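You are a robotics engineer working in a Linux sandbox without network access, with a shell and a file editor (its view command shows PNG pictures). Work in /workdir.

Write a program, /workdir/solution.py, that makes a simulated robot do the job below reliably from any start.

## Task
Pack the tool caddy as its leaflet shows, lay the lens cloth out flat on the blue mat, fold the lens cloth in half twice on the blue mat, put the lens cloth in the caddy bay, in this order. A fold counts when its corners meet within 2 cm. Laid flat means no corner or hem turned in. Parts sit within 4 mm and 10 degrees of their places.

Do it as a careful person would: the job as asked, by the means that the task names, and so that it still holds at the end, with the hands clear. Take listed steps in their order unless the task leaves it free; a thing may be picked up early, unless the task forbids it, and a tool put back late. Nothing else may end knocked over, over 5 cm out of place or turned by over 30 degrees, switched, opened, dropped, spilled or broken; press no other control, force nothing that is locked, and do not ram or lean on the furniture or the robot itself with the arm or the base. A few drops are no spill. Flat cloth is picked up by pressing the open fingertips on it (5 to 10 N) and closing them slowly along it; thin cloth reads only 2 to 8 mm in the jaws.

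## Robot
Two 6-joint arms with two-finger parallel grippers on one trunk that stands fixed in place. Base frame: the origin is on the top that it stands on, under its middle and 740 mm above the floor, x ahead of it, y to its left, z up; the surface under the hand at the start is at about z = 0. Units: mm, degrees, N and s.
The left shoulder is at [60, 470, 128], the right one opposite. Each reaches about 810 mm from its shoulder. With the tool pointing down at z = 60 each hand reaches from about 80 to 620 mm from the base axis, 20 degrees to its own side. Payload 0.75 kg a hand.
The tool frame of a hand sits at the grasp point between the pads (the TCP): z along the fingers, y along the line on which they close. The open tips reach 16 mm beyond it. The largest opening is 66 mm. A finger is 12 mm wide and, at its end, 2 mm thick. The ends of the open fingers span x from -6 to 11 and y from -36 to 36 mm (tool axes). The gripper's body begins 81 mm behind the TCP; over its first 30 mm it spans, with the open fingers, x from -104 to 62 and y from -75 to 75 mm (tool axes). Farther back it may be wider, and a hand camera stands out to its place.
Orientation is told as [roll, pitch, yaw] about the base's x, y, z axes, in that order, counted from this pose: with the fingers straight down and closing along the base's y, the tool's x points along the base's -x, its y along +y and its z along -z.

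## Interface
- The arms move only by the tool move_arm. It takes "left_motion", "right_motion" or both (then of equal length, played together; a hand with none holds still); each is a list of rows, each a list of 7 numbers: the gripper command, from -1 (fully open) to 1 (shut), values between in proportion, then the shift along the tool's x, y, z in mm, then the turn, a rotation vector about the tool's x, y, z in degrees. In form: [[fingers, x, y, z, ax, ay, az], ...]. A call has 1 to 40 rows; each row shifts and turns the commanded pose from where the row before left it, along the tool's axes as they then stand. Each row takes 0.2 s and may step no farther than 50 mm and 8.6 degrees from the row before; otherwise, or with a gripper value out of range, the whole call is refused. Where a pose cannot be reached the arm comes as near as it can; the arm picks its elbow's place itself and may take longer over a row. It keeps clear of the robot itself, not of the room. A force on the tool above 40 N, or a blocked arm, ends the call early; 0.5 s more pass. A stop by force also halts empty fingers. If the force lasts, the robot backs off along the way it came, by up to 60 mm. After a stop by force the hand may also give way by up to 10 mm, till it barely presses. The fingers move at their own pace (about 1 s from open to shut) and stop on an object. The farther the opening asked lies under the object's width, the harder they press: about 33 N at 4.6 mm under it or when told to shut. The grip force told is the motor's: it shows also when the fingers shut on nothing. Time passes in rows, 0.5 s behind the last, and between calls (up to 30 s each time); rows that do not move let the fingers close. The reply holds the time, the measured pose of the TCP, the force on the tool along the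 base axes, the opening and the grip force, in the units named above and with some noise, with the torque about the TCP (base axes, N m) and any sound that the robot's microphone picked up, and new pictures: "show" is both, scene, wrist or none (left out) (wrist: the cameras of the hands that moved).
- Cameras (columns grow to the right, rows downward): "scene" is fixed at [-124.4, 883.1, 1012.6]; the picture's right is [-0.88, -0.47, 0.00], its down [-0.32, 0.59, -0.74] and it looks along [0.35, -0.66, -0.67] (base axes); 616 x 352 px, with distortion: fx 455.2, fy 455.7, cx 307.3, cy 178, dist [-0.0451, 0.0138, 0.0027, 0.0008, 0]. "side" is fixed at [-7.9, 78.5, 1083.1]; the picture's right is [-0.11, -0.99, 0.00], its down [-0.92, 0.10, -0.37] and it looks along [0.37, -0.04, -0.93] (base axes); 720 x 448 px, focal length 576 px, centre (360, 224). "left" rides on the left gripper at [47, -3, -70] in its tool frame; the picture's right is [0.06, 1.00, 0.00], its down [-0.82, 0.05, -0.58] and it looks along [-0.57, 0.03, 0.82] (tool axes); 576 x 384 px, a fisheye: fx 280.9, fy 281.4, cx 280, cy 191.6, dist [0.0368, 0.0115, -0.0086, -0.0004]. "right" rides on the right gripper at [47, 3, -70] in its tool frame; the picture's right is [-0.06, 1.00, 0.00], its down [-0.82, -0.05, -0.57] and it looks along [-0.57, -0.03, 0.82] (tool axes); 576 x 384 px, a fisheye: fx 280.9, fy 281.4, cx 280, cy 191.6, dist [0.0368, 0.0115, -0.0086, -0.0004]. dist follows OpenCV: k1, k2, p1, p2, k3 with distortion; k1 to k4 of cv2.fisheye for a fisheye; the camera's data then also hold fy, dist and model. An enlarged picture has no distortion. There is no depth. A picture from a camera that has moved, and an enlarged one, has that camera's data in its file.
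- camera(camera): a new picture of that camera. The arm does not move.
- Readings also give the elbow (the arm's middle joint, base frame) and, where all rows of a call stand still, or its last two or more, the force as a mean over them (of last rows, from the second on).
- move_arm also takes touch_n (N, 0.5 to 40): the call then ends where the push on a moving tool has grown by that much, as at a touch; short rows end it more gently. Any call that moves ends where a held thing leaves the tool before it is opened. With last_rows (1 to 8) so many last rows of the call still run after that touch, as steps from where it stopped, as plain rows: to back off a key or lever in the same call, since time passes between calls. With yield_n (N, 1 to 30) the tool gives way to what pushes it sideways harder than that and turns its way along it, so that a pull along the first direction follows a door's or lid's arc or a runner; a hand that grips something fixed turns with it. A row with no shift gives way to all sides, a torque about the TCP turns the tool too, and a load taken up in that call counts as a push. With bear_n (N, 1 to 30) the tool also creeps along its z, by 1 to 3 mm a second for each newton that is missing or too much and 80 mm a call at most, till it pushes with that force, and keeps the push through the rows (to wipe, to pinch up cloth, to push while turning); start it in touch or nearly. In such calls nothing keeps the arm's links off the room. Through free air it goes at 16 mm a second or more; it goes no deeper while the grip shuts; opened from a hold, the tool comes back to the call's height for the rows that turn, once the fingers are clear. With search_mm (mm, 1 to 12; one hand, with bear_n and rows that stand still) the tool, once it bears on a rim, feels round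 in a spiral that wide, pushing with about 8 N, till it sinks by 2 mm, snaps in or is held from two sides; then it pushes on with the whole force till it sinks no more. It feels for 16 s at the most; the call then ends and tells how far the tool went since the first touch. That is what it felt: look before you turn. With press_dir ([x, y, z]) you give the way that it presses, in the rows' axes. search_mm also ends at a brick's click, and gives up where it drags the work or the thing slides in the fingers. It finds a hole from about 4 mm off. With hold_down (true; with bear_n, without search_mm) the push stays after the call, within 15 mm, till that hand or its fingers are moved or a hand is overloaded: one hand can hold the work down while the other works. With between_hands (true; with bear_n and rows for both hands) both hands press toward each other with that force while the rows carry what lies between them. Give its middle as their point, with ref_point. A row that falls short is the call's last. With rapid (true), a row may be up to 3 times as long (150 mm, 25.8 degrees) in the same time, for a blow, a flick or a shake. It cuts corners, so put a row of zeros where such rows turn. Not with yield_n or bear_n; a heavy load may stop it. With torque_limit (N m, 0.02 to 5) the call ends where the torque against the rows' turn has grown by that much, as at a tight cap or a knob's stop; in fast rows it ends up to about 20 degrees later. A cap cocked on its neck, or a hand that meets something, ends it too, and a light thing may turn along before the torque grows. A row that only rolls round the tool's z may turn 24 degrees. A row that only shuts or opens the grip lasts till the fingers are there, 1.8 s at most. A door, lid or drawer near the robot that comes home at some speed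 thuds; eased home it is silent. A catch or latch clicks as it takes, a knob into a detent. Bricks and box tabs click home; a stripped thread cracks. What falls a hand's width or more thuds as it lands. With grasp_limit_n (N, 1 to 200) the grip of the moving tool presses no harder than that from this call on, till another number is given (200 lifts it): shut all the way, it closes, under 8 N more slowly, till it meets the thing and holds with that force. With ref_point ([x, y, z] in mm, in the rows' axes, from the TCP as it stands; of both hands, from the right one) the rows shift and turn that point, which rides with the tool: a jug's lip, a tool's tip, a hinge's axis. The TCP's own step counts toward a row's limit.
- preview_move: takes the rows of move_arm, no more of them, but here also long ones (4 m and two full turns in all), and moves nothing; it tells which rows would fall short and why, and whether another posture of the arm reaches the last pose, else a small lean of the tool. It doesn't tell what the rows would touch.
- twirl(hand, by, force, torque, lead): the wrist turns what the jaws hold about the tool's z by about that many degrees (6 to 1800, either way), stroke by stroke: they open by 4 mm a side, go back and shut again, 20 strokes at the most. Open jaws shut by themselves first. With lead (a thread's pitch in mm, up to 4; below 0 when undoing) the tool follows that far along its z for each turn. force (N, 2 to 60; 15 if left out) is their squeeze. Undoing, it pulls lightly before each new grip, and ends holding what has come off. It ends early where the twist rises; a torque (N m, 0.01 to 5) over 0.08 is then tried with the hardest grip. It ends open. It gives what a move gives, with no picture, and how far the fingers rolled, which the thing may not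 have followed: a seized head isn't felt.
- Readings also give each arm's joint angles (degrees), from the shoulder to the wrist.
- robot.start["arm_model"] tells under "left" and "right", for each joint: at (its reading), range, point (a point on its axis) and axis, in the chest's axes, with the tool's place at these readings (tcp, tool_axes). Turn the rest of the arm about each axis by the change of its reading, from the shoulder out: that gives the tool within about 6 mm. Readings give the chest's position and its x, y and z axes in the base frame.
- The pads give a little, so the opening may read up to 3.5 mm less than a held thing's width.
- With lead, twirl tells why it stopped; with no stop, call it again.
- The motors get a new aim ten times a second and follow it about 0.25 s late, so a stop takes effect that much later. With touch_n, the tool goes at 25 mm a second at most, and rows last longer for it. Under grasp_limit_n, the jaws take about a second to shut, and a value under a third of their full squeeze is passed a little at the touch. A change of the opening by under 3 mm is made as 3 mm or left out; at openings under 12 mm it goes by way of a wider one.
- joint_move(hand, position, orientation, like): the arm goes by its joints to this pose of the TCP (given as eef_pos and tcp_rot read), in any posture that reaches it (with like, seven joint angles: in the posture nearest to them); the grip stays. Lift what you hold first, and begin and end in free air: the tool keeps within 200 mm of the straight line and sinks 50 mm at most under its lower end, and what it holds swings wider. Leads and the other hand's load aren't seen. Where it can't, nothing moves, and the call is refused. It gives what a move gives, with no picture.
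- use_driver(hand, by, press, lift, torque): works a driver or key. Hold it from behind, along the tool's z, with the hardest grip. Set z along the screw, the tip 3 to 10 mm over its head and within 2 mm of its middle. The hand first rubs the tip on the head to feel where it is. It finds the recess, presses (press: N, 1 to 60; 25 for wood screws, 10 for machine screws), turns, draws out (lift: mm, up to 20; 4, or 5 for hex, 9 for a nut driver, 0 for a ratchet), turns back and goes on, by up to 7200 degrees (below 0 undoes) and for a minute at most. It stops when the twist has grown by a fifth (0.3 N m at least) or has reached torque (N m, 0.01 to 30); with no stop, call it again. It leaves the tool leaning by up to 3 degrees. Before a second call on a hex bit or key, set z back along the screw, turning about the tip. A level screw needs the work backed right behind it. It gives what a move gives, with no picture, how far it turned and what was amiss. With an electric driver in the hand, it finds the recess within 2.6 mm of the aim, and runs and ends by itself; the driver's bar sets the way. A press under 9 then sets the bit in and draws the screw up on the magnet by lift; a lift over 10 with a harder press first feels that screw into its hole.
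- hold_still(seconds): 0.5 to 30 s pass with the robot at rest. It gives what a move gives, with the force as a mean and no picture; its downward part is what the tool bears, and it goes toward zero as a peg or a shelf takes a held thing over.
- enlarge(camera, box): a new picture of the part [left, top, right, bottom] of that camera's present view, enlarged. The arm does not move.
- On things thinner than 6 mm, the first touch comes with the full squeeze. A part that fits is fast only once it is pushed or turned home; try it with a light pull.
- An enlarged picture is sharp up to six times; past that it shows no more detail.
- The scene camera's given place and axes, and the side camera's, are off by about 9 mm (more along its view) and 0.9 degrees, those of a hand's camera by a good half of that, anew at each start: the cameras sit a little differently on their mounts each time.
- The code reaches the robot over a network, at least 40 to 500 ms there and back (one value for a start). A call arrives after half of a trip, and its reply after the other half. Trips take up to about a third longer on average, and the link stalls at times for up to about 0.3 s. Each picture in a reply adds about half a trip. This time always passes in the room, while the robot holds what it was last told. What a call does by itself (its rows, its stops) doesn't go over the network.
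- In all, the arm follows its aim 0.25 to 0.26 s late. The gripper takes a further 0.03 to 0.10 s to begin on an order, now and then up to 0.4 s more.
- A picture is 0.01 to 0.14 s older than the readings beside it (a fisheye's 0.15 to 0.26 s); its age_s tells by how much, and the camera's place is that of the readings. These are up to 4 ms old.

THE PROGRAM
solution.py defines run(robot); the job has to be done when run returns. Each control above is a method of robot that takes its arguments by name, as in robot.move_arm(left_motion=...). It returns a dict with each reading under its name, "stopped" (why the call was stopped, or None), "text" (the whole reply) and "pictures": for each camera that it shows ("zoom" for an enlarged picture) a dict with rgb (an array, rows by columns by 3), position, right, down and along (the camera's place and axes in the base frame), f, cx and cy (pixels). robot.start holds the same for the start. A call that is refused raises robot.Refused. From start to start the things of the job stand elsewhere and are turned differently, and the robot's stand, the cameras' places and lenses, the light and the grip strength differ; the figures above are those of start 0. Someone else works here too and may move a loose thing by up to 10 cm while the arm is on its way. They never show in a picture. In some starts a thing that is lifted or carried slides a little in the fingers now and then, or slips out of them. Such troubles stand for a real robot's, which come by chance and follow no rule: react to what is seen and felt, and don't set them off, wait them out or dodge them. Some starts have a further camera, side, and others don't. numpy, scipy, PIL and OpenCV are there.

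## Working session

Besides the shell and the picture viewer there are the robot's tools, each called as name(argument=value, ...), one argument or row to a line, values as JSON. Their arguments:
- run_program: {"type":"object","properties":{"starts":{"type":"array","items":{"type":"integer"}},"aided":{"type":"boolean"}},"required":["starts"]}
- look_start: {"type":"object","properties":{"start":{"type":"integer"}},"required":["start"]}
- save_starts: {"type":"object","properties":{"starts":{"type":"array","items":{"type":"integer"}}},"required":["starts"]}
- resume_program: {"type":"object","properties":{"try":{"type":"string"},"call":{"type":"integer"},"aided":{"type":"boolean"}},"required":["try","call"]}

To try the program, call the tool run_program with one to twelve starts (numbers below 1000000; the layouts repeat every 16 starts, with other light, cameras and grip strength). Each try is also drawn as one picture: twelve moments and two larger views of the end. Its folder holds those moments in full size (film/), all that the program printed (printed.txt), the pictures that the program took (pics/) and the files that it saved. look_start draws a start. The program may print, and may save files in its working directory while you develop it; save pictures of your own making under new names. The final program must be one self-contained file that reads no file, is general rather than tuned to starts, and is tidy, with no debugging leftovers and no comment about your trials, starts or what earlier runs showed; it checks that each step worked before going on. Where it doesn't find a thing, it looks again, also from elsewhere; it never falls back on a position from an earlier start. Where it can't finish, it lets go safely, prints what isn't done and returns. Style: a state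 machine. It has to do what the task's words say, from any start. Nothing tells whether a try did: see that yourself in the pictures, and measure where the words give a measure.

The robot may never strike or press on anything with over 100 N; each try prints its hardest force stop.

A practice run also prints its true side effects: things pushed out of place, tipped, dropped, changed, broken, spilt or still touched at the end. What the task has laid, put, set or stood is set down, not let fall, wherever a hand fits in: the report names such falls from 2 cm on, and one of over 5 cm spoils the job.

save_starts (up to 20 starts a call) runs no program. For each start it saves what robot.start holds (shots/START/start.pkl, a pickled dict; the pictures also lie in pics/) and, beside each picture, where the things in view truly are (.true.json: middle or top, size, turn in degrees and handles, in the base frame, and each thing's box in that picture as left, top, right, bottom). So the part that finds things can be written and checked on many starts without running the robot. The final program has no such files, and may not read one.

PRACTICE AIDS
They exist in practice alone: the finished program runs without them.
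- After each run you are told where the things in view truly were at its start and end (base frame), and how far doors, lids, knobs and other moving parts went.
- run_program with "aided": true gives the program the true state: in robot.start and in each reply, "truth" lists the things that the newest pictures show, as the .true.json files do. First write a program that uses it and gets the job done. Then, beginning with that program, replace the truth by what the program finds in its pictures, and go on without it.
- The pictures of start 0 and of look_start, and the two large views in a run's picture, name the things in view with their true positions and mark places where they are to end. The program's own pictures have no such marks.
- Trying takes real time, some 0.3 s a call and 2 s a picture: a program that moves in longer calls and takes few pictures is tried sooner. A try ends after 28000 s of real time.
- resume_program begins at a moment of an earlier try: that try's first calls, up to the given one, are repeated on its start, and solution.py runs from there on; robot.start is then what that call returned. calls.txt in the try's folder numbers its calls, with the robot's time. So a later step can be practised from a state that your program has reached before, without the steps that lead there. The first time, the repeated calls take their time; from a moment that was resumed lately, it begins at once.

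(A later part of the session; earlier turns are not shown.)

```bash
cd /workdir && cat src/i_hands.py src/j_cloth.py
```

```text
# ---------------------------------------------------------------- handling the cloth

def along(angle):
    """Level unit vector of a heading."""
    return about_z(angle)[:, 0]


def at_height(point, height):
    return np.array([point[0], point[1], height], float)


@dataclass
class Station:
    """A place for the middle of the fingertips, and the height of their lowest corner."""

    point: np.ndarray
    way: float                  # heading of the line on which the fingers close
    roll: float = 0.0           # of the fingers toward that heading
    opening: float = 0.0
    firm: bool = False          # the hand may not tilt any further to get there
    most_lean: float = 90.0
    lean_cost: float = 1.0


@dataclass
class Hold:
    """How a hand holds the cloth: to which side of the closing line its camera looks, and its lean that way."""

    arm: Arm
    side: int
    lean: float

    def pose(self, station):
        yaw = station.way + 90 * self.side
        outward = unit(((station.point - self.arm.shoulder) @ about_z(yaw))[:2])
        lean = np.clip(self.lean, -station.most_lean, station.most_lean)
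        for extra in range(0, 1 if station.firm else 41, 2):
            pose = fingers_at(station.point, yaw, lean + 0.6 * extra * outward[0],
                              extra * outward[1] - self.side * station.roll, station.opening)
            if self.arm.at_ease(pose):
                break
        return pose


@dataclass
class Pinch:
    """The inner finger presses on the cloth and stays; the outer one sweeps the cloth up against it."""

    anchor: np.ndarray          # under the inner finger, at the height of the outer one
    way: float                  # heading from the outer finger to the inner one
    width: float
    depth: float                # of the anchor from the cloth's edge
    aside: float = 0.0          # how far to the left of a corner it lies, if it is near one
    stack: float = 0.0          # how much higher the inner finger lies
    draw: float = 0.0           # how far the inner finger first draws the upper layer back from the edge

    @classmethod
    def at_edge(cls, point, way, depth, aside, stack, draw=0.0):
        """The pinch that begins with the outer finger beside the cloth, so that it gathers all layers."""
        return cls(point + about_z(way) @ (depth, aside, 0), way, depth + draw + 9, depth, aside, stack, draw)

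    def margins(self, outline):
        """The depth and the place aside that this pinch has on an outline."""
        inward, left = along(self.way), along(self.way + 90)
        depth = (self.anchor - outline.edge(self.anchor, -inward)) @ inward
        if not self.aside:
            return np.array([depth, 0.0])
        middle = self.anchor - inward * min(self.width, depth) / 2
        return np.array([depth, (middle - outline.edge(middle, -np.sign(self.aside) * left)) @ left])

    def fitted(self, outline):
        """The same pinch on a new outline; None if the cloth is no longer about there."""
        pinch = replace(self, anchor=self.anchor + np.sign(self.aside) * 8 * along(self.way + 90))
        for _ in range(3):
            if outline.depth(pinch.anchor) < 0:
                return None
            shift = (self.depth, self.aside) - pinch.margins(outline)
            pinch = replace(pinch, anchor=pinch.anchor + about_z(self.way)[:, :2] @ shift)
        return pinch if np.linalg.norm(pinch.anchor - self.anchor) < 25 else None

    def station(self, share=0.0, lift=0.0):
        """The fingers when they have closed by a share of the way."""
        width = self.width * (1 - share)
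        slope = self.stack / max(width, 15.0)
        middle = self.anchor - along(self.way) * width / 2 * np.sqrt(1 - slope ** 2)
        return Station(middle + lift * UP, self.way, np.degrees(np.arcsin(slope)), width, firm=True,
                       lean_cost=8 if self.draw else 1)

    def shifted(self, inward):
        return replace(self, anchor=self.anchor + inward * along(self.way))

    @property
    def closing(self):
        """The stations from the first touch until the fingers are shut."""
        drawing = [self.shifted(by).station() for by in np.arange(0, self.draw, 2.5)]
        shares = np.linspace(0, 1, int(self.width / 4.5) + 1)
        return drawing + [self.shifted(self.draw).station(share) for share in shares]

    @property
    def lifted(self):
        """The shut fingers just off the table."""
        return self.shifted(self.draw if self.stack else -self.width / 2).station(1.0, 16)

    @property
    def stations(self):
        return [self.station(), self.station(1.0), self.station(lift=HOVER)]

    def deeper(self, by):
        return replace(self.shifted(by), width=self.width + by, depth=self.depth + by)


@dataclass
class Stroke:
    """One fingertip holds the upper layer down; the other slides away from it and smooths that layer."""

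    end: np.ndarray             # where the cloth's edge is to lie, at the height of what it lies on
    way: float
    layers: int

    def station(self, width, lift=0.0):
        slope = 0.3 * LAYER * self.layers / max(width, 20.0)
        middle = self.end + along(self.way) * (10 - WIDEST + width / 2) + (0.55 * LAYER * self.layers + lift) * UP
        return Station(middle, self.way, np.degrees(np.arcsin(slope)), width, firm=True)

    @property
    def stations(self):
        return [self.station(12, HOVER), self.station(12), self.station(WIDEST), self.station(WIDEST, HOVER)]


HOVER = 45.0


def arm_gap(first, second):
    """Least distance between two arms, each given as (arm, tool pose, opening)."""
    forearms = []
    for arm, pose, _ in (first, second):
        joints = arm.calibration.joints(arm.side, pose)
        way = (about_z(joints[0]) @ about_y(joints[1] + joints[2]))[:, 2]
        forearms.append(pose[:3, 3] - HAND_LENGTH * pose[:3, 2] - np.linspace(0, FOREARM, 11)[:, None] * way)
    solids = [hand_solids(pose, opening) for _, pose, opening in (first, second)]
    return min(clearance(hand_points(*first[1:]), solids[1]), clearance(forearms[0], solids[1]) - 32,
               clearance(forearms[1], solids[0]) - 32,
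               np.linalg.norm(forearms[0][:, None] - forearms[1], axis=2).min() - 64)


class Hands:
    """Plans and plays what one hand, or both together, do with the cloth.

    A track is a list of stations; the tracks of both hands are equally long.
    """

    def __init__(self, place, large, small):
        self.place, self.large, self.small = place, large, small
        self.holds = {}

    def _options(self, arm, track, sides):
        """The holds with which an arm reaches all of a track, with their cost and poses."""
        for side, lean in itertools.product(sides, span(40, 4)):
            hold, poses = Hold(arm, side, lean), []
            for station in track:
                poses.append(hold.pose(station))
                if not arm.at_ease(poses[-1]):
                    break
            else:
                twists = [arm.twist(pose) for pose in poses]
                if np.abs(twists).max() < 163 and np.abs(np.diff(twists)).max() < 100:
                    tilt = max(180 - tilt_of(pose) for pose in poses)
                    yield track[0].lean_cost * lean ** 2 + tilt ** 2 / 2 + abs(twists[0]), hold, poses

    def _room(self, arm, track, poses):
        return min(min(hand_gap(pose, station.opening, self.large, self.small) + 6, arm.foot_gap(pose, station.opening),
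                       apply(pose, HAND_POINTS)[:, 2].min() - 4) for station, pose in zip(track, poses))

    def plan(self, *choices, sides=None):
        """Chooses the easiest holds for any of some sets of tracks, and tells for which; None if there are none."""
        plans = [(sum(option[0] for option in options), number, options) for number, tracks in enumerate(choices)
                 for options in itertools.product(*(self._options(arm, track, (sides[arm],) if sides else (1, -1))
                                                    for arm, track in tracks.items()))]
        plans.sort(key=lambda plan: plan[0])
        room = {}
        for margin in (18, 12, 7):
            for _, number, options in plans:
                tracks = choices[number]
                for _, hold, poses in options:
                    if id(hold) not in room:
                        room[id(hold)] = self._room(hold.arm, tracks[hold.arm], poses)
                if min(room[id(hold)] for _, hold, _ in options) < margin:
                    continue
                moments = zip(*([(hold.arm, pose, station.opening) for station, pose in zip(tracks[hold.arm], poses)]
                                for _, hold, poses in options))
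                if len(options) == 1 or all(arm_gap(*moment) > margin for moment in moments):
                    self.holds = {hold.arm: hold for _, hold, _ in options}
                    return number
        return None

    def lead(self, tracks, pace=18.0, shifts=None, **options):
        """Leads the hands along their tracks; where they press on something, shifted, and one row to a station."""
        paths = {arm: [arm.pose] for arm in tracks}
        grips = {arm: [arm.grip] for arm in tracks}
        for stations in zip(*tracks.values()):
            goals = {arm: (moved(self.holds[arm].pose(station), shifts[arm] if shifts else 0),
                           1 - 2 * station.opening / WIDEST) for arm, station in zip(tracks, stations)}
            count = 1 if shifts else max(max(len(arm.line(paths[arm][-1], pose, pace)), int(abs(grip - grips[arm][-1]) / 0.4))
                                         for arm, (pose, grip) in goals.items())
            for arm, (pose, grip) in goals.items():
                paths[arm] += arm.line(paths[arm][-1], pose, pace, count=count)
                grips[arm] += np.linspace(grips[arm][-1], grip, count + 1)[1:].tolist()
        return self.place.follow({arm: path[1:] for arm, path in paths.items()}, free=not shifts,
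                                 grips={arm: values[1:] for arm, values in grips.items()}, **options)

    def reach(self, stations):
        """Brings the hands to stations above the cloth, and gives the picture of each."""
        for arm, station in stations.items():
            pose = self.holds[arm].pose(station)
            arm.set_opening(station.opening)
            if np.linalg.norm(step_between(arm.pose, pose)) > 100:
                back = unit((arm.shoulder - station.point) * (1, 1, 0)) * 50 * (len(stations) > 1)
                self.place.travel(arm, arm.eased(moved(pose, back + 50 * UP)))
        self.lead({arm: [station] for arm, station in stations.items()}, 25, look=True)
        return {arm: self.place.look(arm) for arm in stations}

    def choose(self, track):
        """The nearest hand that can follow a track alone, with the other one out of its way; None if neither can."""
        place = self.place
        for arm in sorted((place.left, place.right), key=lambda arm: np.linalg.norm(arm.tip - track[0].point)):
            if self.plan({arm: track}) is not None:
                place.make_room(arm, track[0].point)
                return arm
        return None

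    def slide(self, arm, track):
        """Presses the fingertips on the cloth, and draws it along with them."""
        self.reach({arm: replace(track[0], point=track[0].point + HOVER * UP)})
        self.lead({arm: [replace(track[0], point=track[0].point + 2 * UP)]}, 10)
        path = arm.through([self.holds[arm].pose(station) for station in track[1:]], 10)
        self.place.follow({arm: [arm.pose] * 6 + path}, free=False, look=True, bear_n=4, press_dir=(-arm.pose[2, :3]).tolist())
        arm.lose_aim()
        self.place.move(arm, raised(arm.pose, HOVER), pace=10, free=False)

    def nudge(self, start, shift):
        """Draws a point of the upper layer along with shut fingers."""
        for shoulder in (self.place.left.shoulder, self.place.right.shoulder):
            track = [Station(point, heading(start - shoulder) + 90, firm=True) for point in (start, start + shift)]
            arm = self.choose(track)
            if arm:
                return self.slide(arm, track)

    def press(self, stations, force=9.0):
        """Presses the fingertips on the cloth. Gives the shift with which each hand's command keeps that up."""
        self.lead({arm: [replace(station, point=station.point + 6 * UP)] for arm, station in stations.items()}, 10)
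        tracks = {arm: [station] for arm, station in stations.items()}
        self.lead(tracks, shifts={arm: -(1 + 3 / arm.stiffness) * UP for arm in stations})
        shifts = {arm: (arm.pose - self.holds[arm].pose(station))[:3, 3] - max(4.0, force / arm.stiffness) * UP
                  for arm, station in stations.items()}
        self.lead(tracks, shifts=shifts)
        return shifts

    def pinch(self, pinches):
        """Gathers the cloth between the fingers and lifts it a little."""
        shifts = self.press({arm: pinch.station() for arm, pinch in pinches.items()})
        if any(pinch.stack for pinch in pinches.values()):
            count = max(len(pinch.closing) for pinch in pinches.values())
            self.lead({arm: ([pinch.station()] * count + pinch.closing)[-count:] for arm, pinch in pinches.items()},
                      shifts=shifts)
        else:
            self.place.grip(list(pinches), 0, rows=7)
        self.lead({arm: [pinch.lifted] for arm, pinch in pinches.items()}, 8, look=True)

    def spread(self, pinches):
        """Sets the gathered hem down, draws it out flat with the outer fingers, and pulls it straight."""
        shifts = self.press({arm: pinch.station(1.0) for arm, pinch in pinches.items()})
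        taut = {arm: replace(pinch, anchor=pinch.anchor - np.sign(pinch.aside) * 6 * along(pinch.way + 90))
                for arm, pinch in pinches.items()}
        self.lead({arm: [pinch.station(share) for share in np.linspace(1, 0, 8)] + [taut[arm].station()]
                   for arm, pinch in pinches.items()}, shifts=shifts)
        self.lead({arm: [pinch.station(lift=HOVER)] for arm, pinch in pinches.items()}, 10, look=True)

    def smooth(self, stroke):
        """Plays a stroke, if a hand can get there."""
        arm = self.choose(stroke.stations)
        if arm:
            self.reach({arm: stroke.station(12, HOVER)})
            shifts = self.press({arm: stroke.station(12)}, 6.0)
            self.lead({arm: [stroke.station(width) for width in np.linspace(12, WIDEST, 13)]}, shifts=shifts)
            self.lead({arm: [stroke.station(WIDEST, HOVER)]}, 8, look=True)

    @property
    def holding(self):
        """The hands that have cloth between their shut fingers."""
        return [arm for arm in self.holds if arm.grip > 0.9 and 0.9 < arm.opening < 6]

    def withdraw(self):
        """Lifts the hands and takes them apart."""
        paths = {}
        for arm in self.holds:
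            up = arm.eased(raised(arm.pose, max(10.0, 120 - arm.pose[2, 3])))
            back = arm.eased(moved(up, unit((arm.shoulder - up[:3, 3]) * (1, 1, 0)) * 50 + 20 * UP))
< truncated lines 300-392 >
..., pinch in empty.items():
                close = self.trace([pictures[arm]], pinch.anchor, 90, self.outline.height)
                pinch = pinch.deeper(4 * (number > 0)).fitted(close)
                if pinch is None:
                    return False
                empty[arm] = self.pinches[arm] = pinch
            hands.pinch(empty)
        return len(hands.holding) == len(self.pinches)

    def put_back(self):
        """Lets the cloth go where it was taken."""
        self.hands.lead({arm: [pinch.station(1.0, 6), pinch.station(0.0, 6), pinch.station(0.0, HOVER)]
                         for arm, pinch in self.pinches.items()}, 12)
        self.hands.withdraw()

    @property
    def pinching(self):
        return {arm: pinch.stations for arm, pinch in self.pinches.items()}

    # ------------------------------------------------------------ laying out

    def find(self):
        """Looks over the table for the cloth."""
        place = self.place
        beside_mat = block((-200, 200), (MAT_HALF + 15, 500), (0, 12), 500).placed(place.mat)
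        self.hands = Hands(place, self.packing.fixed + [beside_mat], self.packing.bodies())
        self.right.set_opening(WIDEST)
        pictures = []
        for (x, y), yaw, ahead in self.packing.SURVEY[2:]:
            pictures.append(place.view(self.right, gaze((x, y, 0), 330, yaw, ahead)))
            outline = self.trace(pictures, (350, place.right_edge + 350), 420, LAYER, cell=4.0)
            if outline.area > 12000 and outline.in_view > 0.6:
                self.overview(outline.middle, LAYER, enough=0.9)
                return self.fetch
        raise Failed("the cloth was not found")

    def fetch(self):
        """Slides the cloth by its left hem round the arm's foot, until the left hand reaches that hem's near corner."""
        self.attempt("fetch", 4, "the cloth could not be brought within reach of both hands")
        place, hands, arm = self.place, self.hands, self.right
        foot = arm.shoulder * (1, 1, 0)
        corner = self.outline.corner(-25, -1)
        spots = (np.array([length, -22, 0]) for length in range(45, 200, 5))
        spot = next(spot for spot in spots if np.linalg.norm(apply(corner.pose, spot) - foot) > 190 + 10 * self.tries["fetch"])
        gate = apply(place.caddy, (-CADDY_HALF[0], -CADDY_HALF[1], 0))
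        y = self.left.shoulder[1] - 637
        goal = upright(gate[0] - max(50, (y - gate[1] + 12) / np.tan(np.radians(-self.FETCHED_HEM))), y, self.FETCHED_HEM, LAYER)
        start, entry = apply(corner.pose, spot), apply(goal, spot + (95, -12, 0))
        between = (start + entry) / 2 - foot
        route = [(start, yaw_of(corner.pose)), (apply(goal, spot), self.FETCHED_HEM)]
        if start[1] < entry[1]:
            route[1:1] = [(foot + between * max(1, 195 / np.linalg.norm(between)), (route[0][1] + self.FETCHED_HEM) / 2),
                          (entry, self.FETCHED_HEM)]
        track = [Station(at_height(point, LAYER), way, opening=44, firm=True) for point, way in route]
        if hands.plan({arm: track}) is None:
            raise Failed("the cloth's hem is out of reach")
        hands.slide(arm, track)
        self.overview(apply(goal, (130, -30, 0)), LAYER, enough=0.6)
        return self.lift

    def laying(self, gap):
        """Tracks that hang the cloth in front of the mat, tracks that lay it on the mat, and the pinches' places there."""
        hang, lay, ends = {}, {}, {}
        for arm, pinch in self.pinches.items():
            across = self.RIGHT_HEM + CLOTH / 2 + np.sign(arm.shoulder[1]) * gap / 2
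            end = self.on_mat(self.NEAR_HEM + CLOTH - pinch.depth - 9, across, MAT_TOP + LAYER / 2)
            ends[arm] = replace(pinch, anchor=end, way=self.ahead + 180)
            x, z = self.HANGING
            steps_on = ((x, z), (x + 50, z - 45), (x + 140, 140), (end[0] - 60, 70), (end[0] - 15, 34), (end[0] + 9, 20))
            track = [Station(np.array([x, end[1], z]), self.ahead + 180) for x, z in steps_on]
            hang[arm], lay[arm] = track[:1], track[1:]
        return hang, lay, ends

    def lift(self):
        """Takes the left hem by its corners and lets the cloth hang."""
        self.attempt("lift", 5, "the cloth could not be laid out flat")
        hands, outline = self.hands, self.outline
        corners = {self.left: outline.corner(self.FETCHED_HEM - 85, 1), self.right: outline.corner(self.FETCHED_HEM - 70, -1)}
        facing = {self.left: 1, self.right: -1}
        for skews in sorted(itertools.product((0, -20, 20), repeat=2), key=np.linalg.norm):
            self.pinches = {arm: corner_pinch(outline, corner.point, yaw_of(corner.pose) + skew, corner.side, LAYER / 2, 9)
                            for (arm, corner), skew in zip(corners.items(), skews)}
            gap = min(np.linalg.norm(np.subtract(*(pinch.anchor for pinch in self.pinches.values()))), CLOTH - 22) - 4
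            rising = {arm: [Station(at_height(pinch.anchor + (5, 15, 0), 70), pinch.way),
                            Station(np.array([self.HANGING[0] + 20, self.left.shoulder[1] - 660, self.HANGING[1]])
                                    + np.sign(arm.shoulder[1]) * gap / 2 * along(100), 190, most_lean=24)]
                      for arm, pinch in self.pinches.items()}
            if hands.plan(joined(self.pinching, rising), sides=facing) is not None:
                break
        else:
            return self.fetch
        if not self.take():
            self.put_back()
            self.overview(outline.middle, outline.height, enough=0.6)
            return self.lift
        hands.lead(rising, 26, look=True)
        hang, lay, ends = self.laying(gap)
        if hands.plan(joined(hang, lay, {arm: [end.station(1.0), end.station()] for arm, end in ends.items()}),
                      sides=facing) is None:
            raise Failed("the mat is out of reach")
        hands.lead(hang, 26)
        return self.lay

    def lay(self):
        """Draws the held hem straight, and lays the cloth out on the mat."""
        hands = self.hands
        wanted = gap = np.linalg.norm(self.left.tip - self.right.tip)
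        while wanted < CLOTH - 14 and wanted - gap < 4:
            wanted += 8
            hands.lead(self.laying(wanted)[0], shifts={arm: np.zeros(3) for arm in self.pinches})
            gap = np.linalg.norm(self.left.tip - self.right.tip)
        hang, lay, ends = self.laying(min(gap - 3, CLOTH - 20))
        hands.lead(joined(hang, lay), 22, look=True)
        hands.spread(ends)
        hands.withdraw()
        return self.inspect

    def inspect(self):
        """Checks that the cloth lies flat: it covers its whole square, right into the corners."""
        outline = self.overview(self.on_mat(self.NEAR_HEM + CLOTH / 2, self.RIGHT_HEM + CLOTH / 2), MAT_TOP + LAYER / 2)
        square, _ = outline.rectangle((CLOTH / 2, CLOTH / 2))
        rim, _ = rectangle((CLOTH / 2, CLOTH / 2), 4.0)
        self.lacking = -outline.depth(apply(square, level(rim, 0))).min()
        return self.fold_once if self.lacking < 12 and outline.area > 0.95 * CLOTH ** 2 else self.lift

    # ------------------------------------------------------------ folding

    def landing(self, pinches, corners, layers, overshoot):
        """Tracks that lay the pinched hem onto the free corners and let it go, and strokes that smooth its ends."""
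        way = next(iter(pinches.values())).way
        way += wrap(heading(np.subtract(*corners.values())) + 90 - way, 180)
        width = np.linalg.norm(np.subtract(*(pinch.anchor for pinch in pinches.values())))
        width += sum(abs(pinch.aside) for pinch in pinches.values())
        hem = upright(*np.mean(list(corners.values()), 0)[:2], way) @ upright(overshoot, 0)
        low, roll = 7 + 2 * layers, 3 * layers
        steps_on = ((-90, 85, roll, 0), (-58, 64, roll, 0), (-20, low + 19, roll, 0), (0, low, roll, 0),
                    (12, low, 0, 22), (18, low + 4, 0, 26), (18, HOVER, 0, 26))
        tracks, strokes = {}, []
        for arm, pinch in pinches.items():
            across, held = pinch.aside - np.sign(pinch.aside) * width / 2, pinch.depth + pinch.draw / 2
            tracks[arm] = [Station(apply(hem, (ahead - held, across, z)), way, *fingers) for ahead, z, *fingers in steps_on]
            strokes.append(Stroke(apply(hem, (0, across, MAT_TOP)), way, layers))
        return tracks, strokes

    def lay_on(self, corners, layers, overshoot):
        """Lays the hem that the hands carry onto the free corners, and smooths it there."""
        hands = self.hands
        tracks, strokes = self.landing(self.pinches, corners, layers, overshoot)
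        hands.lead({arm: track[2:4] for arm, track in tracks.items()}, 14, look=True)
        hands.lead({arm: track[4:] for arm, track in tracks.items()}, 8, look=True)
        hands.withdraw()
        for stroke in strokes:
            hands.smooth(stroke)
        hands.withdraw()

    def fold_once(self):
        """Takes the right hem by its corners, draws the cloth toward the caddy, and folds it over to the left."""
        self.attempt("fold once", 4, "the cloth could not be folded")
        hands, outline = self.hands, self.outline
        way = yaw_of(outline.rectangle((CLOTH / 2, CLOTH / 2))[0]) + 90
        choices = []
        for arms in itertools.permutations((self.left, self.right)):
            pinches, free, pull = {}, {}, {}
            for arm, side in zip(arms, (-1, 1)):
                pinch = pinches[arm] = Pinch.at_edge(at_height(outline.corner(way, side).point, MAT_TOP), way, 28, 12 * side, 1.5)
                corner = outline.corner(way + 180, -side).point
                drag = along(way) * ((self.on_mat(0, self.FOLDED_HEM) - corner) @ along(self.ahead + 90))
                free[arm] = corner + drag
                places = (pinch.anchor - 10 * along(way), 55), (pinch.anchor + drag + self.PULL * along(way), 90)
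                pull[arm] = [Station(at_height(point, z), way) for point, z in places]
            tracks = joined({arm: pinch.stations for arm, pinch in pinches.items()}, pull,
                            self.landing(pinches, free, 2, 15)[0])
            choices.append((tracks, pinches, free, pull))
        number = hands.plan(*(choice[0] for choice in choices))
        if number is None:
            raise Failed("the cloth's hem is out of reach")
        _, self.pinches, self.under, pull = choices[number]
        if not self.take():
            self.put_back()
            return self.inspect
        over = self.landing(self.pinches, self.under, 2, 0)[0]
        hands.lead(joined(pull, {arm: track[:2] for arm, track in over.items()}), 16, look=True)
        for arm, pinch in self.pinches.items():
            close = self.trace([self.place.look(arm)], self.under[arm], 100, outline.height)
            seen = close.corner(way + 180, -np.sign(pinch.aside), self.under[arm])
            if seen is not None and seen.missing < 8 and np.linalg.norm(seen.point - self.under[arm]) < 40:
                self.under[arm] = seen.point
        self.lay_on(self.under, 2, 0)
        return self.check_first_fold

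    def check_first_fold(self):
        outline = self.overview(self.on_mat(self.NEAR_HEM + CLOTH / 2, self.FOLDED_HEM - CLOTH / 4), MAT_TOP + LAYER)
        self.shape = outline.rectangle((CLOTH / 2, CLOTH / 4), give=10)
        return self.fold_twice

    def fold_twice(self):
        """Takes both layers at the far end and folds them over to the near end."""
        self.attempt("fold twice", 4, "the cloth could not be folded a second time")
        hands, outline = self.hands, self.outline
        way = yaw_of(self.shape[0]) + 180
        self.pinches, self.under, rising = {}, {}, {}
        for arm, depth, aside, stack, draw in ((self.left, 25, 18, 4.0, 7), (self.right, 28, -12, 2.7, 0)):
            corner = at_height(outline.corner(way, np.sign(aside)).point, MAT_TOP)
            pinch = self.pinches[arm] = Pinch.at_edge(corner, way, depth, aside, stack, draw)
            self.under[arm] = outline.corner(way + 180, -np.sign(aside)).point
            rising[arm] = [Station(at_height(pinch.anchor + ahead * along(way), z), way, 10) for ahead, z in ((22, 40), (60, 74))]
        over = self.landing(self.pinches, self.under, 4, self.OVERSHOOT)[0]
        if hands.plan(joined(self.pinching, rising, over)) is None:
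            raise Failed("the folded cloth's far end is out of reach")
        if not self.take():
            self.put_back()
            return self.check_first_fold
        hands.lead({arm: track[:1] for arm, track in rising.items()}, 16, look=True)
        hands.lead(joined({arm: track[1:] for arm, track in rising.items()}, {arm: track[:2] for arm, track in over.items()}), 16)
        self.lay_on(self.under, 4, self.OVERSHOOT)
        return self.check_second_fold

    def check_second_fold(self):
        middle = self.on_mat(self.NEAR_HEM + CLOTH / 4, self.FOLDED_HEM - CLOTH / 4)
        self.shape = self.overview(middle, MAT_TOP + 2 * LAYER, CLOTH / 2).rectangle((CLOTH / 4, CLOTH / 4), give=10)
        return self.stow

    # ------------------------------------------------------------ putting away

    def stow(self):
        """Takes the packet by its last fold, which holds all layers, and draws it over the caddy's wall into the bay."""
        self.attempt("stow", 4, "the cloth could not be put in the bay")
        place, hands, arm = self.place, self.hands, self.right
        packet, _ = self.shape
        way = yaw_of(packet) + 180
        spine = self.outline.edge(packet[:3, 3], packet[:3, 0])
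        pinch = Pinch.at_edge(at_height(spine, MAT_TOP), way, *self.SPINE)
        self.pinches = {arm: pinch}
        wall = apply(place.caddy, (BAY_MIDDLE[0], CADDY_HALF[1], 0))
        end = apply(place.caddy, (BAY_MIDDLE[0], -52, 0))
        route = ((pinch.anchor + (45, -3, 0), 5, 22), (pinch.anchor + (90, -20, 0), 25, 28), (wall + (-15, 35, 0), 55, 45),
                 (wall + (5, -10, 0), 80, 52), (wall + (5, -60, 0), 95, 48), (end + (0, 35, 0), 100, 34), (end, 100, 18))
        drag = {arm: [Station(at_height(point, z), way - turned, 18, most_lean=max(0, 45 - turned / 2))
                      for point, turned, z in route]}
        letting_go = {arm: [replace(drag[arm][-1], opening=26), replace(drag[arm][-1], point=at_height(end, 70), opening=26)]}
        if hands.plan(joined(self.pinching, {arm: drag[arm][:-2]})) is None:
            raise Failed("the folded cloth is out of reach")
        place.park(self.left)
        if not self.take():
            self.put_back()
            return self.check_second_fold
        hands.lead(drag, 15, look=True)
        hands.lead(letting_go, 15)
        hands.withdraw()
        return self.check_bay

    def check_bay(self):
        self.overview(apply(self.place.caddy, (*BAY_MIDDLE, 0)), BAY_FLOOR + 2 * LAYER, CLOTH / 2)
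        self.place.park(self.right)
        return None
```

```bash
cd /workdir && sed -n 1,95p src/j_cloth.py; cat src/h_outline.py src/f_workplace.py
```

```text
# ---------------------------------------------------------------- the cloth

def joined(*parts):
    """Tracks made of the given pieces, one after the other."""
    return {arm: [station for part in parts for station in part[arm]] for arm in parts[0]}


def last(tracks):
    return {arm: track[-1] for arm, track in tracks.items()}


def corner_pinch(outline, point, way, side, floor, stub=5):
    """The pinch nearest to a corner at which both fingertips come down on the cloth."""
    offsets = grid(np.arange(stub, 60, 2), np.arange(11, 60, 2))
    outer = apply(upright(*point[:2], way, floor), level(offsets * (1, side), 0))
    amiss = np.maximum(3.5 - outline.depth(outer), 0) + np.maximum(7 - outline.depth(outer + 32 * along(way)), 0)
    best = (offsets.sum(1) + 20 * amiss).argmin()
    pinch = Pinch(outer[best] + 32 * along(way), way, 32.0, stub + 32, side)
    pinch.depth, pinch.aside = pinch.margins(outline)
    return pinch


class Cloth:
    """The states that lay the cloth out on the mat, fold it twice, and put it in the bay."""

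    NEAR_HEM, RIGHT_HEM, FOLDED_HEM = -142.0, -135.0, -25.0     # places on the mat
    HANGING = np.array([145.0, 250.0])      # x and z of the hands while the cloth hangs clear of the caddy
    FETCHED_HEM = -55.0     # heading of the left hem when the cloth lies between the caddy and the arm's foot
    OVERSHOOT, PULL, SPINE = 4.0, 22.0, (11, 0, 5.5, 16)

    def __init__(self, place, packing):
        self.place, self.packing = place, packing
        self.left, self.right = place.left, place.right
        self.hands = self.outline = self.pinches = None
        self.tries = Counter()

    def attempt(self, what, most, complaint):
        self.tries[what] += 1
        if self.tries[what] > most:
            raise Failed(complaint)

    def on_mat(self, x, y, z=MAT_TOP):
        return apply(self.place.mat, (x, y, z))

    @property
    def ahead(self):
        """Heading of the mat's sides that run away from the robot."""
        return yaw_of(self.place.mat)

    # ------------------------------------------------------------ looking

    def trace(self, pictures, middle, reach, height, cell=1.25):
        solids = [self.packing.fixed[-1]] + self.packing.bodies() if height < BAY_FLOOR else self.packing.bodies()
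        return Outline(pictures, middle, reach, height, solids, cell)

    def overview(self, middle, height, size=CLOTH, enough=0.98):
        """Looks at the cloth from above with the nearer hand, until all of its outline has been seen."""
        place = self.place
        on_mat = middle[1] > place.caddy[1, 3] + CADDY_HALF[1]
        arm = self.left if on_mat else self.right
        place.make_room(arm, middle)
        arm.set_opening(WIDEST)
        pictures = []
        for distance, ahead in ((170 + size, -28), (130 + size, -18), (80 + size, -8), (50 + size, 6)):
            poses = [gaze(middle, distance, self.ahead + yaw, ahead, slant=30) for yaw in (0, 90, -90, 180)]
            for pose in sorted(poses, key=lambda pose: abs(arm.twist(pose) - arm.joints[5])):
                if not arm.reaches(pose) or hand_gap(pose, WIDEST, place.furniture) < 20:
                    continue
                picture = place.view(arm, pose)
                if on_mat:
                    yellow = blurred(picture.colours["yellow"], 3)
                    place.locator.mat(picture, lambda points: sample(yellow, picture.project(points)) > 0.05)
                pictures.append(picture)
                self.outline = self.trace(pictures, middle, size / 2 + 110, height)
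                if self.outline.area > 4000 and (self.outline.in_view > enough or len(pictures) > 3):
                    return self.outline
        raise Failed("the cloth is not where it was put")

    # ------------------------------------------------------------ taking hold

    def take(self):
        """Makes the pinches, each a little deeper if it misses. Tells whether all hands hold the cloth."""
        hands = self.hands
        for number in range(3):
            empty = {arm: pinch for arm, pinch in self.pinches.items() if arm not in hands.holding}
            if not empty:
                break
            pictures = hands.reach({arm: pinch.station(lift=HOVER) for arm, pinch in empty.items()})
            for arm, pinch in empty.items():
                close = self.trace([pictures[arm]], pinch.anchor, 90, self.outline.height)
                pinch = pinch.deeper(4 * (number > 0)).fitted(close)
                if pinch is None:
                    return False


# ---------------------------------------------------------------- seeing the cloth

CLOTH, LAYER = 240.0, 2.0


def fit_rectangle(points, pose, half, give=0.0, doubt=20.0):
    """Pose and half sizes of the rectangle, near a given one, whose sides meet most of the points.

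    Its sizes may change by about give, and its turn by about doubt.
    """
    change = np.zeros(5)
    prior = np.diag(1 / np.array([50.0, 50.0, doubt, give + 1e-3, give + 1e-3]) ** 2)
    for scale in (16, 16, 10, 6, 4, 3, 2, 2):
        local = apply(inverse(pose @ upright(*change[:3])), points)[:, :2]
        excess = np.abs(local) - half - change[3:]
        across = np.eye(2)[excess.argmax(1)]
        normals, errors = across * np.sign(local), excess.max(1)
        slopes = np.c_[normals, np.radians(local[:, 0] * normals[:, 1] - local[:, 1] * normals[:, 0]), across]
        weights = 0.1 / (1 + (errors / np.where(errors > 0, 2 * scale, scale)) ** 2) ** 2
        change += np.linalg.solve(prior + slopes.T @ (slopes * weights[:, None]),
                                  slopes.T @ (weights * errors) - prior @ change)
    return pose @ upright(*change[:3]), half + change[3:]


def best_rectangle(points, half, give, guesses):
    def misfit(fit):
        local = apply(inverse(fit[0]), points)[:, :2]
        return np.minimum(np.abs((np.abs(local) - fit[1]).max(1)), 8).mean()

    return min((fit_rectangle(points, guess, half, give) for guess in guesses), key=misfit)


@dataclass
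class Corner:
    pose: np.ndarray        # where the two hems meet, with x along one of them
    side: int               # the other hem runs to the left of that (1) or to the right (-1)
    missing: float          # how far the cloth stays away from that place

    @property
    def point(self):
        return self.pose[:3, 3]

    def inward(self, along, across):
        return apply(self.pose, (along, across * self.side, 0))


class Outline:
    """What the cloth covers round a place, as seen from above in some pictures."""

    def __init__(self, pictures, middle, reach, height, solids=(), cell=1.25):
        self.low, self.cell, self.height = np.asarray(middle[:2]) - reach, cell, height
        ticks = np.arange(0, 2 * reach, cell)
        points = level(self.low + grid(ticks, ticks), height)
        coarse = level(self.low + cell + grid(ticks[::3], ticks[::3]), height)
        cover = np.full(len(points), np.nan)
        for picture in pictures:
            eye = picture.camera[:3, 3]
            hidden = hidden_by(solids, eye, coarse, 4).reshape(len(ticks[::3]), -1)
            hidden = hidden.repeat(3, 0).repeat(3, 1)[:len(ticks), :len(ticks)].ravel()
            seen = picture.shows(points) & (unit(eye - points)[:, 2] > 0.4) & ~hidden
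            cover = np.fmin(cover, np.where(seen, sample(picture.colours["yellow"], picture.project(points)), np.nan))
        cover = cover.reshape(len(ticks), -1)
        unseen = np.isnan(cover)
        nearest = ndimage.distance_transform_edt(unseen, return_distances=False, return_indices=True)
        mask = self._largest(cover[tuple(nearest)] > 0.5, ~unseen)
        self.area = mask.sum() * cell ** 2
        depths = ndimage.distance_transform_edt(mask) - ndimage.distance_transform_edt(~mask)
        self.depths = (depths * cell).astype(np.float32)
        rim = mask & ~ndimage.binary_erosion(mask)
        sure = ndimage.binary_erosion(~unseen, iterations=2)
        self.points = points[(rim & sure).ravel()]
        self.in_view = len(self.points) / max(1, rim.sum())
        self.middle = points[mask.ravel()].mean(0) if mask.any() else points.mean(0)

    @staticmethod
    def _largest(mask, seen):
        """The patch of which most was seen, with the dark lines between its folds closed."""
        mask = cv2.morphologyEx(mask.astype(np.uint8), cv2.MORPH_CLOSE, np.ones((5, 5), np.uint8))
        labels, count = ndimage.label(mask)
        sizes = np.bincount(labels[seen], minlength=count + 2)[1:]
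        return ndimage.binary_fill_holes(labels == sizes.argmax() + 1)

    def depth(self, points):
        """How far inside the outline points lie; below zero outside."""
        return sample(self.depths, ((np.asarray(points)[..., :2] - self.low) / self.cell)[..., ::-1])

    def edge(self, start, way):
        """Where the outline is left on the way out from a point."""
        line = start + np.arange(0, 300, 0.5)[:, None] * way
        return line[(self.depth(line) < 0).argmax()]

    def corner(self, way, side, near=None):
        """The corner from which the cloth spreads along the heading way and to one side of it."""
        points = self.points
        if near is not None:
            points = points[np.linalg.norm(points - near, axis=1) < 60]
        if len(points) < 20:
            return None
        tip = points[(points @ about_z(way + 45 * side)[:, 0]).argmin()]
        to_middle = upright(CLOTH / 2, side * CLOTH / 2)
        square, _ = best_rectangle(points[np.linalg.norm(points - tip, axis=1) < 50], np.full(2, CLOTH / 2), 0.0,
                                   [upright(*tip[:2], way + turned, self.height) @ to_middle for turned in (0, -25, 25)])
        pose = square @ inverse(to_middle)
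        return Corner(pose, side, max(0.0, -float(self.depth(pose[:3, 3]))))

    def rectangle(self, half, give=0.0):
        """Pose and half sizes of the rectangle that fits best."""
        return best_rectangle(self.points, np.array(half), give,
                              [upright(*self.middle[:2], yaw, self.height) for yaw in span(45, 15)])


# ---------------------------------------------------------------- getting ready

# The leaflet's stand and the wall, in the axes of the caddy, which stands in front of them.
WALL = block((382, 500), (-900, 1200), (0, 900), 500)
LEAFLET = Solid(np.vstack([grid((196, 390), (-192, 235), (0,)), grid((348, 390), (-192, 235), (258,))]), 500)
ARM_FOOT = [Solid(np.vstack([ring(radius, 0, 16), ring(radius, height, 16)]), 500)
            for radius, height in ((106, 12), (72, 230))]
CADDY = block(*zip(-CADDY_HALF, CADDY_HALF), (0, RIM_TOP), 500)


class Workplace(Body):
    """The robot at its table: it finds caddy and mat there, and calibrates its arms by them."""

    TRAVEL = 130.0          # the tool passes over everything on the table at this height
    CADDY_VIEWS = ((260, 100, -10, 10), (260, -20, -10, -10), (260, 60, 5, -15), (220, 140, -25, 0),
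                   (220, -60, -20, 0), (200, 10, -25, 15))
    MAT_VIEWS = ((380, -40, -20, 0), (330, -100, -15, 10), (330, 20, -15, -10), (300, -60, 0, -15),
                 (300, -140, -25, 0))

    def __init__(self, robot):
        super().__init__(robot)
        self.locator = Locator(self.calibration)
        self.backdrop, self.right_edge = [], None

    @property
    def caddy(self):
        return self.calibration.place("caddy")

    @property
    def mat(self):
        return self.calibration.place("mat")

    @property
    def furniture(self):
        """The backdrop and the feet of the arms."""
        return self.backdrop + [solid.placed(frame(arm.shoulder * (1, 1, 0)))
                                for arm in (self.left, self.right) for solid in ARM_FOOT]

    def travel(self, arm, pose, look=False, pace=40.0, height=TRAVEL):
        """Swings the hand to a pose, over the things on the table."""
        ends = [raised(end, max(0.0, height - end[2, 3])) for end in (arm.pose, pose)]
        swing = max(arm.routes(*ends, pace),
                    key=lambda route: min(25, *(clearance(apply(tool, HAND_POINTS), self.backdrop) for tool in route)))
        path = arm.line(arm.pose, ends[0], pace / 2) + swing
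        return self.follow({arm: path + arm.line(ends[1], pose, pace / 2)}, look)

    def park(self, arm):
        self.travel(arm, hand_pose(arm.shoulder * (1, 0.92, 0) + (240, 0, 210), 0))

    def make_room(self, arm, point):
        """Takes the other hand out of the way of one that is to work at a point."""
        other = self.left if arm is self.right else self.right
        if abs(other.tip[1] - point[1]) < 300:
            self.travel(other, hand_pose((260, point[1] + np.sign(other.shoulder[1]) * 340, 190), 0))

    def view(self, arm, pose):
        self.travel(arm, pose, look=True, height=min(self.TRAVEL, max(pose[2, 3], arm.pose[2, 3])))
        return self.look(arm)

    def views(self, arm, poses):
        """Pictures from those of the poses that the arm reaches."""
        return (self.view(arm, pose) for pose in poses if arm.reaches(pose))

    def calibrate_right(self):
        arm = self.right
        sweep = [gaze((330, y, 20), 400, yaw, -15) for y, yaw in ((-140, 50), (-20, 70), (-330, 15), (-140, 100))]
        if not any(self.locator.find_caddy(picture) for picture in self.views(arm, sweep)):
            raise Failed("the caddy was not found")
        pockets = apply(self.caddy, (-85, 0, 20))
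        fits = [self.locator.caddy(picture)
                for picture in self.views(arm, [gaze(pockets, *view) for view in self.CADDY_VIEWS])]
        sweep = [gaze((370, y, 0), 420, yaw, -5) for y, yaw in ((140, 70), (200, 90), (40, 50))]
        if not any(self.locator.find_mat(picture) for picture in self.views(arm, sweep)):
            raise Failed("the mat was not found")
        for picture in self.views(arm, [gaze(self.mat[:3, 3], 330, 50, -10)]):
            self.locator.mat(picture)
        if sum(map(bool, fits)) < 3 or not self.find_fingers(arm):
            raise Failed("the right arm could not be calibrated")

    def calibrate_left(self):
        poses = [gaze(self.mat[:3, 3], *view) for view in self.MAT_VIEWS]
        fits = [self.locator.mat(picture) for picture in self.views(self.left, poses)]
        if sum(map(bool, fits)) < 3 or not self.find_fingers(self.left):
            raise Failed("the left arm could not be calibrated")

    def find_fingers(self, arm):
        """Looks at the fingers against the mat."""
        bearing = heading(self.mat[:3, 3] - arm.shoulder)
        spot = self.mat[:3, 3] - about_z(bearing) @ (60, 0, 0)
        poses = [gaze(spot, 200, bearing, ahead, slant=34) for ahead in range(0, 31, 5)]
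        pose = next(filter(arm.reaches, poses), poses[-1])
        fits = []
        for width in (24, WIDEST):
            arm.set_opening(width)
            self.travel(arm, pose, height=pose[2, 3])
            self.wait(arm, 4, look=True)
            fits.append(self.locator.fingers(self.look(arm)))
        return any(fits)

    def get_ready(self):
        self.park(self.left)
        self.calibrate_right()
        self.backdrop = [solid.placed(self.caddy) for solid in (LEAFLET, WALL)]
        self.right_edge = self.caddy[1, 3] - 470
        self.park(self.right)
        self.calibrate_left()
        self.park(self.left)
```

```bash
cd /workdir && cat src/a_geometry.py; cat dev/x4.py dev/x5.py; cat ed.py
```

```text
"""Packs the tool caddy, lays out and folds the lens cloth, and puts it in the caddy bay.

Lengths are in mm and angles in degrees. A pose is a 4 x 4 matrix, in the base frame unless
its name says otherwise.
"""

import copy
import itertools
from collections import Counter
from dataclasses import dataclass, replace
from functools import cached_property

import cv2
import numpy as np
from scipy import ndimage
from scipy.spatial import ConvexHull
from scipy.spatial.transform import Rotation


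class Failed(Exception):
    """A step cannot be finished."""


# ---------------------------------------------------------------- geometry

UP = np.array([0.0, 0.0, 1.0])
POINTING_DOWN = np.diag([-1.0, 1.0, -1.0])


def turn(vector):
    """Rotation matrix of a rotation vector."""
    return cv2.Rodrigues(np.radians(np.asarray(vector, float)))[0]


def turn_vector(matrix):
    """Rotation vector of a rotation matrix or of a pose."""
    return Rotation.from_matrix(matrix[:3, :3]).as_rotvec(degrees=True)


def about_y(angle):
    c, s = np.cos(np.radians(angle)), np.sin(np.radians(angle))
    return np.array([[c, 0.0, s], [0.0, 1.0, 0.0], [-s, 0.0, c]])


def about_z(angle):
    c, s = np.cos(np.radians(angle)), np.sin(np.radians(angle))
    return np.array([[c, -s, 0.0], [s, c, 0.0], [0.0, 0.0, 1.0]])


def frame(position=(0, 0, 0), rotation=None):
    pose = np.eye(4)
    pose[:3, 3] = position
    if rotation is not None:
        pose[:3, :3] = rotation
    return pose


def upright(x, y, yaw=0.0, z=0.0):
    return frame((x, y, z), about_z(yaw))


def levelled(pose, z=0.0):
    return upright(*pose[:2, 3], yaw_of(pose), z)


def inverse(pose):
    return frame(-pose[:3, :3].T @ pose[:3, 3], pose[:3, :3].T)


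def apply(pose, points):
    return np.asarray(points, float) @ pose[:3, :3].T + pose[:3, 3]


def step(six):
    """Pose of a shift and a rotation vector."""
    return frame(six[:3], turn(six[3:]))


def step_between(start, end):
    """Shift and rotation vector, in the axes of start, that lead to end."""
    change = inverse(start) @ end
    return np.r_[change[:3, 3], turn_vector(change)]


def moved(pose, shift):
    return frame(pose[:3, 3] + shift, pose[:3, :3])


def raised(pose, height):
    return moved(pose, height * UP)


def unit(vectors):
    vectors = np.asarray(vectors, float)
    return vectors / np.maximum(np.linalg.norm(vectors, axis=-1, keepdims=True), 1e-9)


def heading(vector):
    return np.degrees(np.arctan2(vector[1], vector[0]))


def yaw_of(pose):
    return heading(pose[:3, 0])


def tilt_of(pose):
    return np.degrees(np.arccos(np.clip(pose[2, 2], -1, 1)))


def wrap(angle, period=360.0):
    return (angle + period / 2) % period - period / 2


def grid(*axes):
    """All combinations of the given values, one to a row."""
    return np.stack(np.meshgrid(*axes, indexing="ij"), -1).reshape(-1, len(axes)).astype(float)


def span(reach, spacing):
    """Evenly spaced values from -reach to reach, zero among them."""
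    count = int(round(reach / spacing))
    return np.arange(-count, count + 1) * float(spacing)


def hand_pose(position, yaw, lean=(0.0, 0.0)):
    """Tool pose with the fingers down, turned by yaw, then leaning toward the vector lean."""
    return frame(position, turn((lean[1], -lean[0], 0)) @ about_z(yaw) @ POINTING_DOWN)


class Solid:
    """A convex body: its face planes, and points along its edges."""

    def __init__(self, corners, spacing=2.5):
        hull = ConvexHull(np.asarray(corners, float))
        self.corners = hull.points[hull.vertices]
        self.planes = np.unique(hull.equations.round(6), axis=0)
        normals = hull.equations[:, :3]
        samples = []
        for face, neighbours in enumerate(hull.neighbors):
            for slot, other in enumerate(neighbours):
                if other < face or normals[face] @ normals[other] > 0.9999:
                    continue
                a, b = hull.points[np.delete(hull.simplices[face], slot)]
                count = max(1, int(np.linalg.norm(b - a) / spacing))
                for share in (np.arange(count) + 0.5) / count:
                    samples.append((a + share * (b - a), unit(b - a), normals[face], normals[other]))
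        self.points, self.tangents, self.normals_a, self.normals_b = np.swapaxes(samples, 0, 1)
        self.creases = (self.normals_a * self.normals_b).sum(1) < 0.5

    def placed(self, pose):
        """The same body, carried from its own axes to a pose."""
        other, rotation = copy.copy(self), pose[:3, :3]
        other.corners, other.points = apply(pose, self.corners), apply(pose, self.points)
        other.tangents, other.normals_a, other.normals_b = (
            vectors @ rotation.T for vectors in (self.tangents, self.normals_a, self.normals_b))
        normals = self.planes[:, :3] @ rotation.T
        other.planes = np.c_[normals, self.planes[:, 3] - normals @ pose[:3, 3]]
        return other

    def edges(self, eye):
        """Points and tangents of the outline and of the creases that face the eye."""
        sight = unit(eye - self.points)
        a, b = (sight * self.normals_a).sum(1), (sight * self.normals_b).sum(1)
        seen = (a * b < 0) | (self.creases & (np.minimum(a, b) > 0.1))
        return self.points[seen], self.tangents[seen]

    def entry(self, eye, points, margin=0.0):
        """Share of the way from the eye to each point at which the body is met, or inf."""
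        depth = self.planes[:, :3] @ eye + self.planes[:, 3] - margin
        rate = (points - eye) @ self.planes[:, :3].T
        share = -depth / np.where(np.abs(rate) < 1e-9, 1e-9, rate)
        first = np.where(rate <= -1e-9, share, 0.0).max(1)
        last = np.where(rate > -1e-9, share, np.inf).min(1)
        return np.where(first < last, first, np.inf)

    def hides(self, eye, points, margin=0.0):
        return self.entry(eye, points, margin) < 1

    def distance(self, points):
        """Distance of points from the body, never overstated; below zero inside."""
        return (points @ self.planes[:, :3].T + self.planes[:, 3]).max(1)


def ring(radius, height, sides):
    angles = np.radians((np.arange(sides) + 0.5) * 360 / sides)
    return np.c_[radius * np.cos(angles), radius * np.sin(angles), np.full(sides, height)]


def drum(*levels):
    """Round body through the given (radius, height) levels."""
    sides = int(6 + 2 * max(levels)[0])
    return Solid(np.vstack([ring(radius, height, sides) for radius, height in levels]))


def block(xs, ys, zs, spacing=2.5):
    return Solid(grid(xs, ys, zs), spacing)


def clearance(points, solids):
    """Least distance between any of the points and any of the solids."""
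    return min((solid.distance(points).min() for solid in solids), default=np.inf)


def hidden_by(solids, eye, points, margin=1.0):
    """Which of the points lie behind any of the solids."""
    return np.any([np.zeros(len(points), bool)] + [solid.hides(eye, points, margin) for solid in solids], axis=0)
def trial(robot):
    w,p,c=setup(robot)
    for end in ((239,86,2),(458,95,2)): c.hands.smooth(Stroke(np.array(end,float),92,2))
    c.hands.withdraw()
    drive(w,p,c,c.check_first_fold)
def peek(c, arm, point, yaw, back=15, z=28):
    w=c.place; w.make_room(arm, point); arm.set_opening(WIDEST)
    pose=arm.eased(fingers_at(at_height(point - back*along(yaw), z), yaw))
    p=w.view(arm, pose)
    u,v=p.project(point[None])[0]
    w.robot.enlarge(camera=arm.side, box=[int(u-72),int(max(0,v-72)),int(u+72),int(max(0,v-72)+144)])
    say('  peek',ints(point),yaw,int(u),int(v),cloth_line(w))
def trial(robot):
    w,p,c=setup(robot)
    c.outline=c.overview(c.on_mat(-87,-66),6,120); c.shape=c.outline.rectangle((60,60),give=10)
    drive(w,p,c,c.stow)
    C=true_cloth(w)[0]
    peek(c,w.right,C[0],-110,0,60)
    c.hands.nudge(at_height(C[0]+(-14,-14,0),12),np.array([-4.,12,0])); w.look(w.right); say('nudged',cloth_line(w))
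    peek(c,w.right,C[0],-110,0,60)
def sub(p,*pairs):
    s=open(p).read()
    for a,b in pairs:
        assert s.count(a)==1,(p,a,s.count(a)); s=s.replace(a,b)
    open(p,'w').write(s)
def between(p,a,b,new):
    s=open(p).read(); i=s.index(a); j=s.index(b,i) if b else len(s)
    open(p,'w').write(s[:i]+new+s[j:])
```

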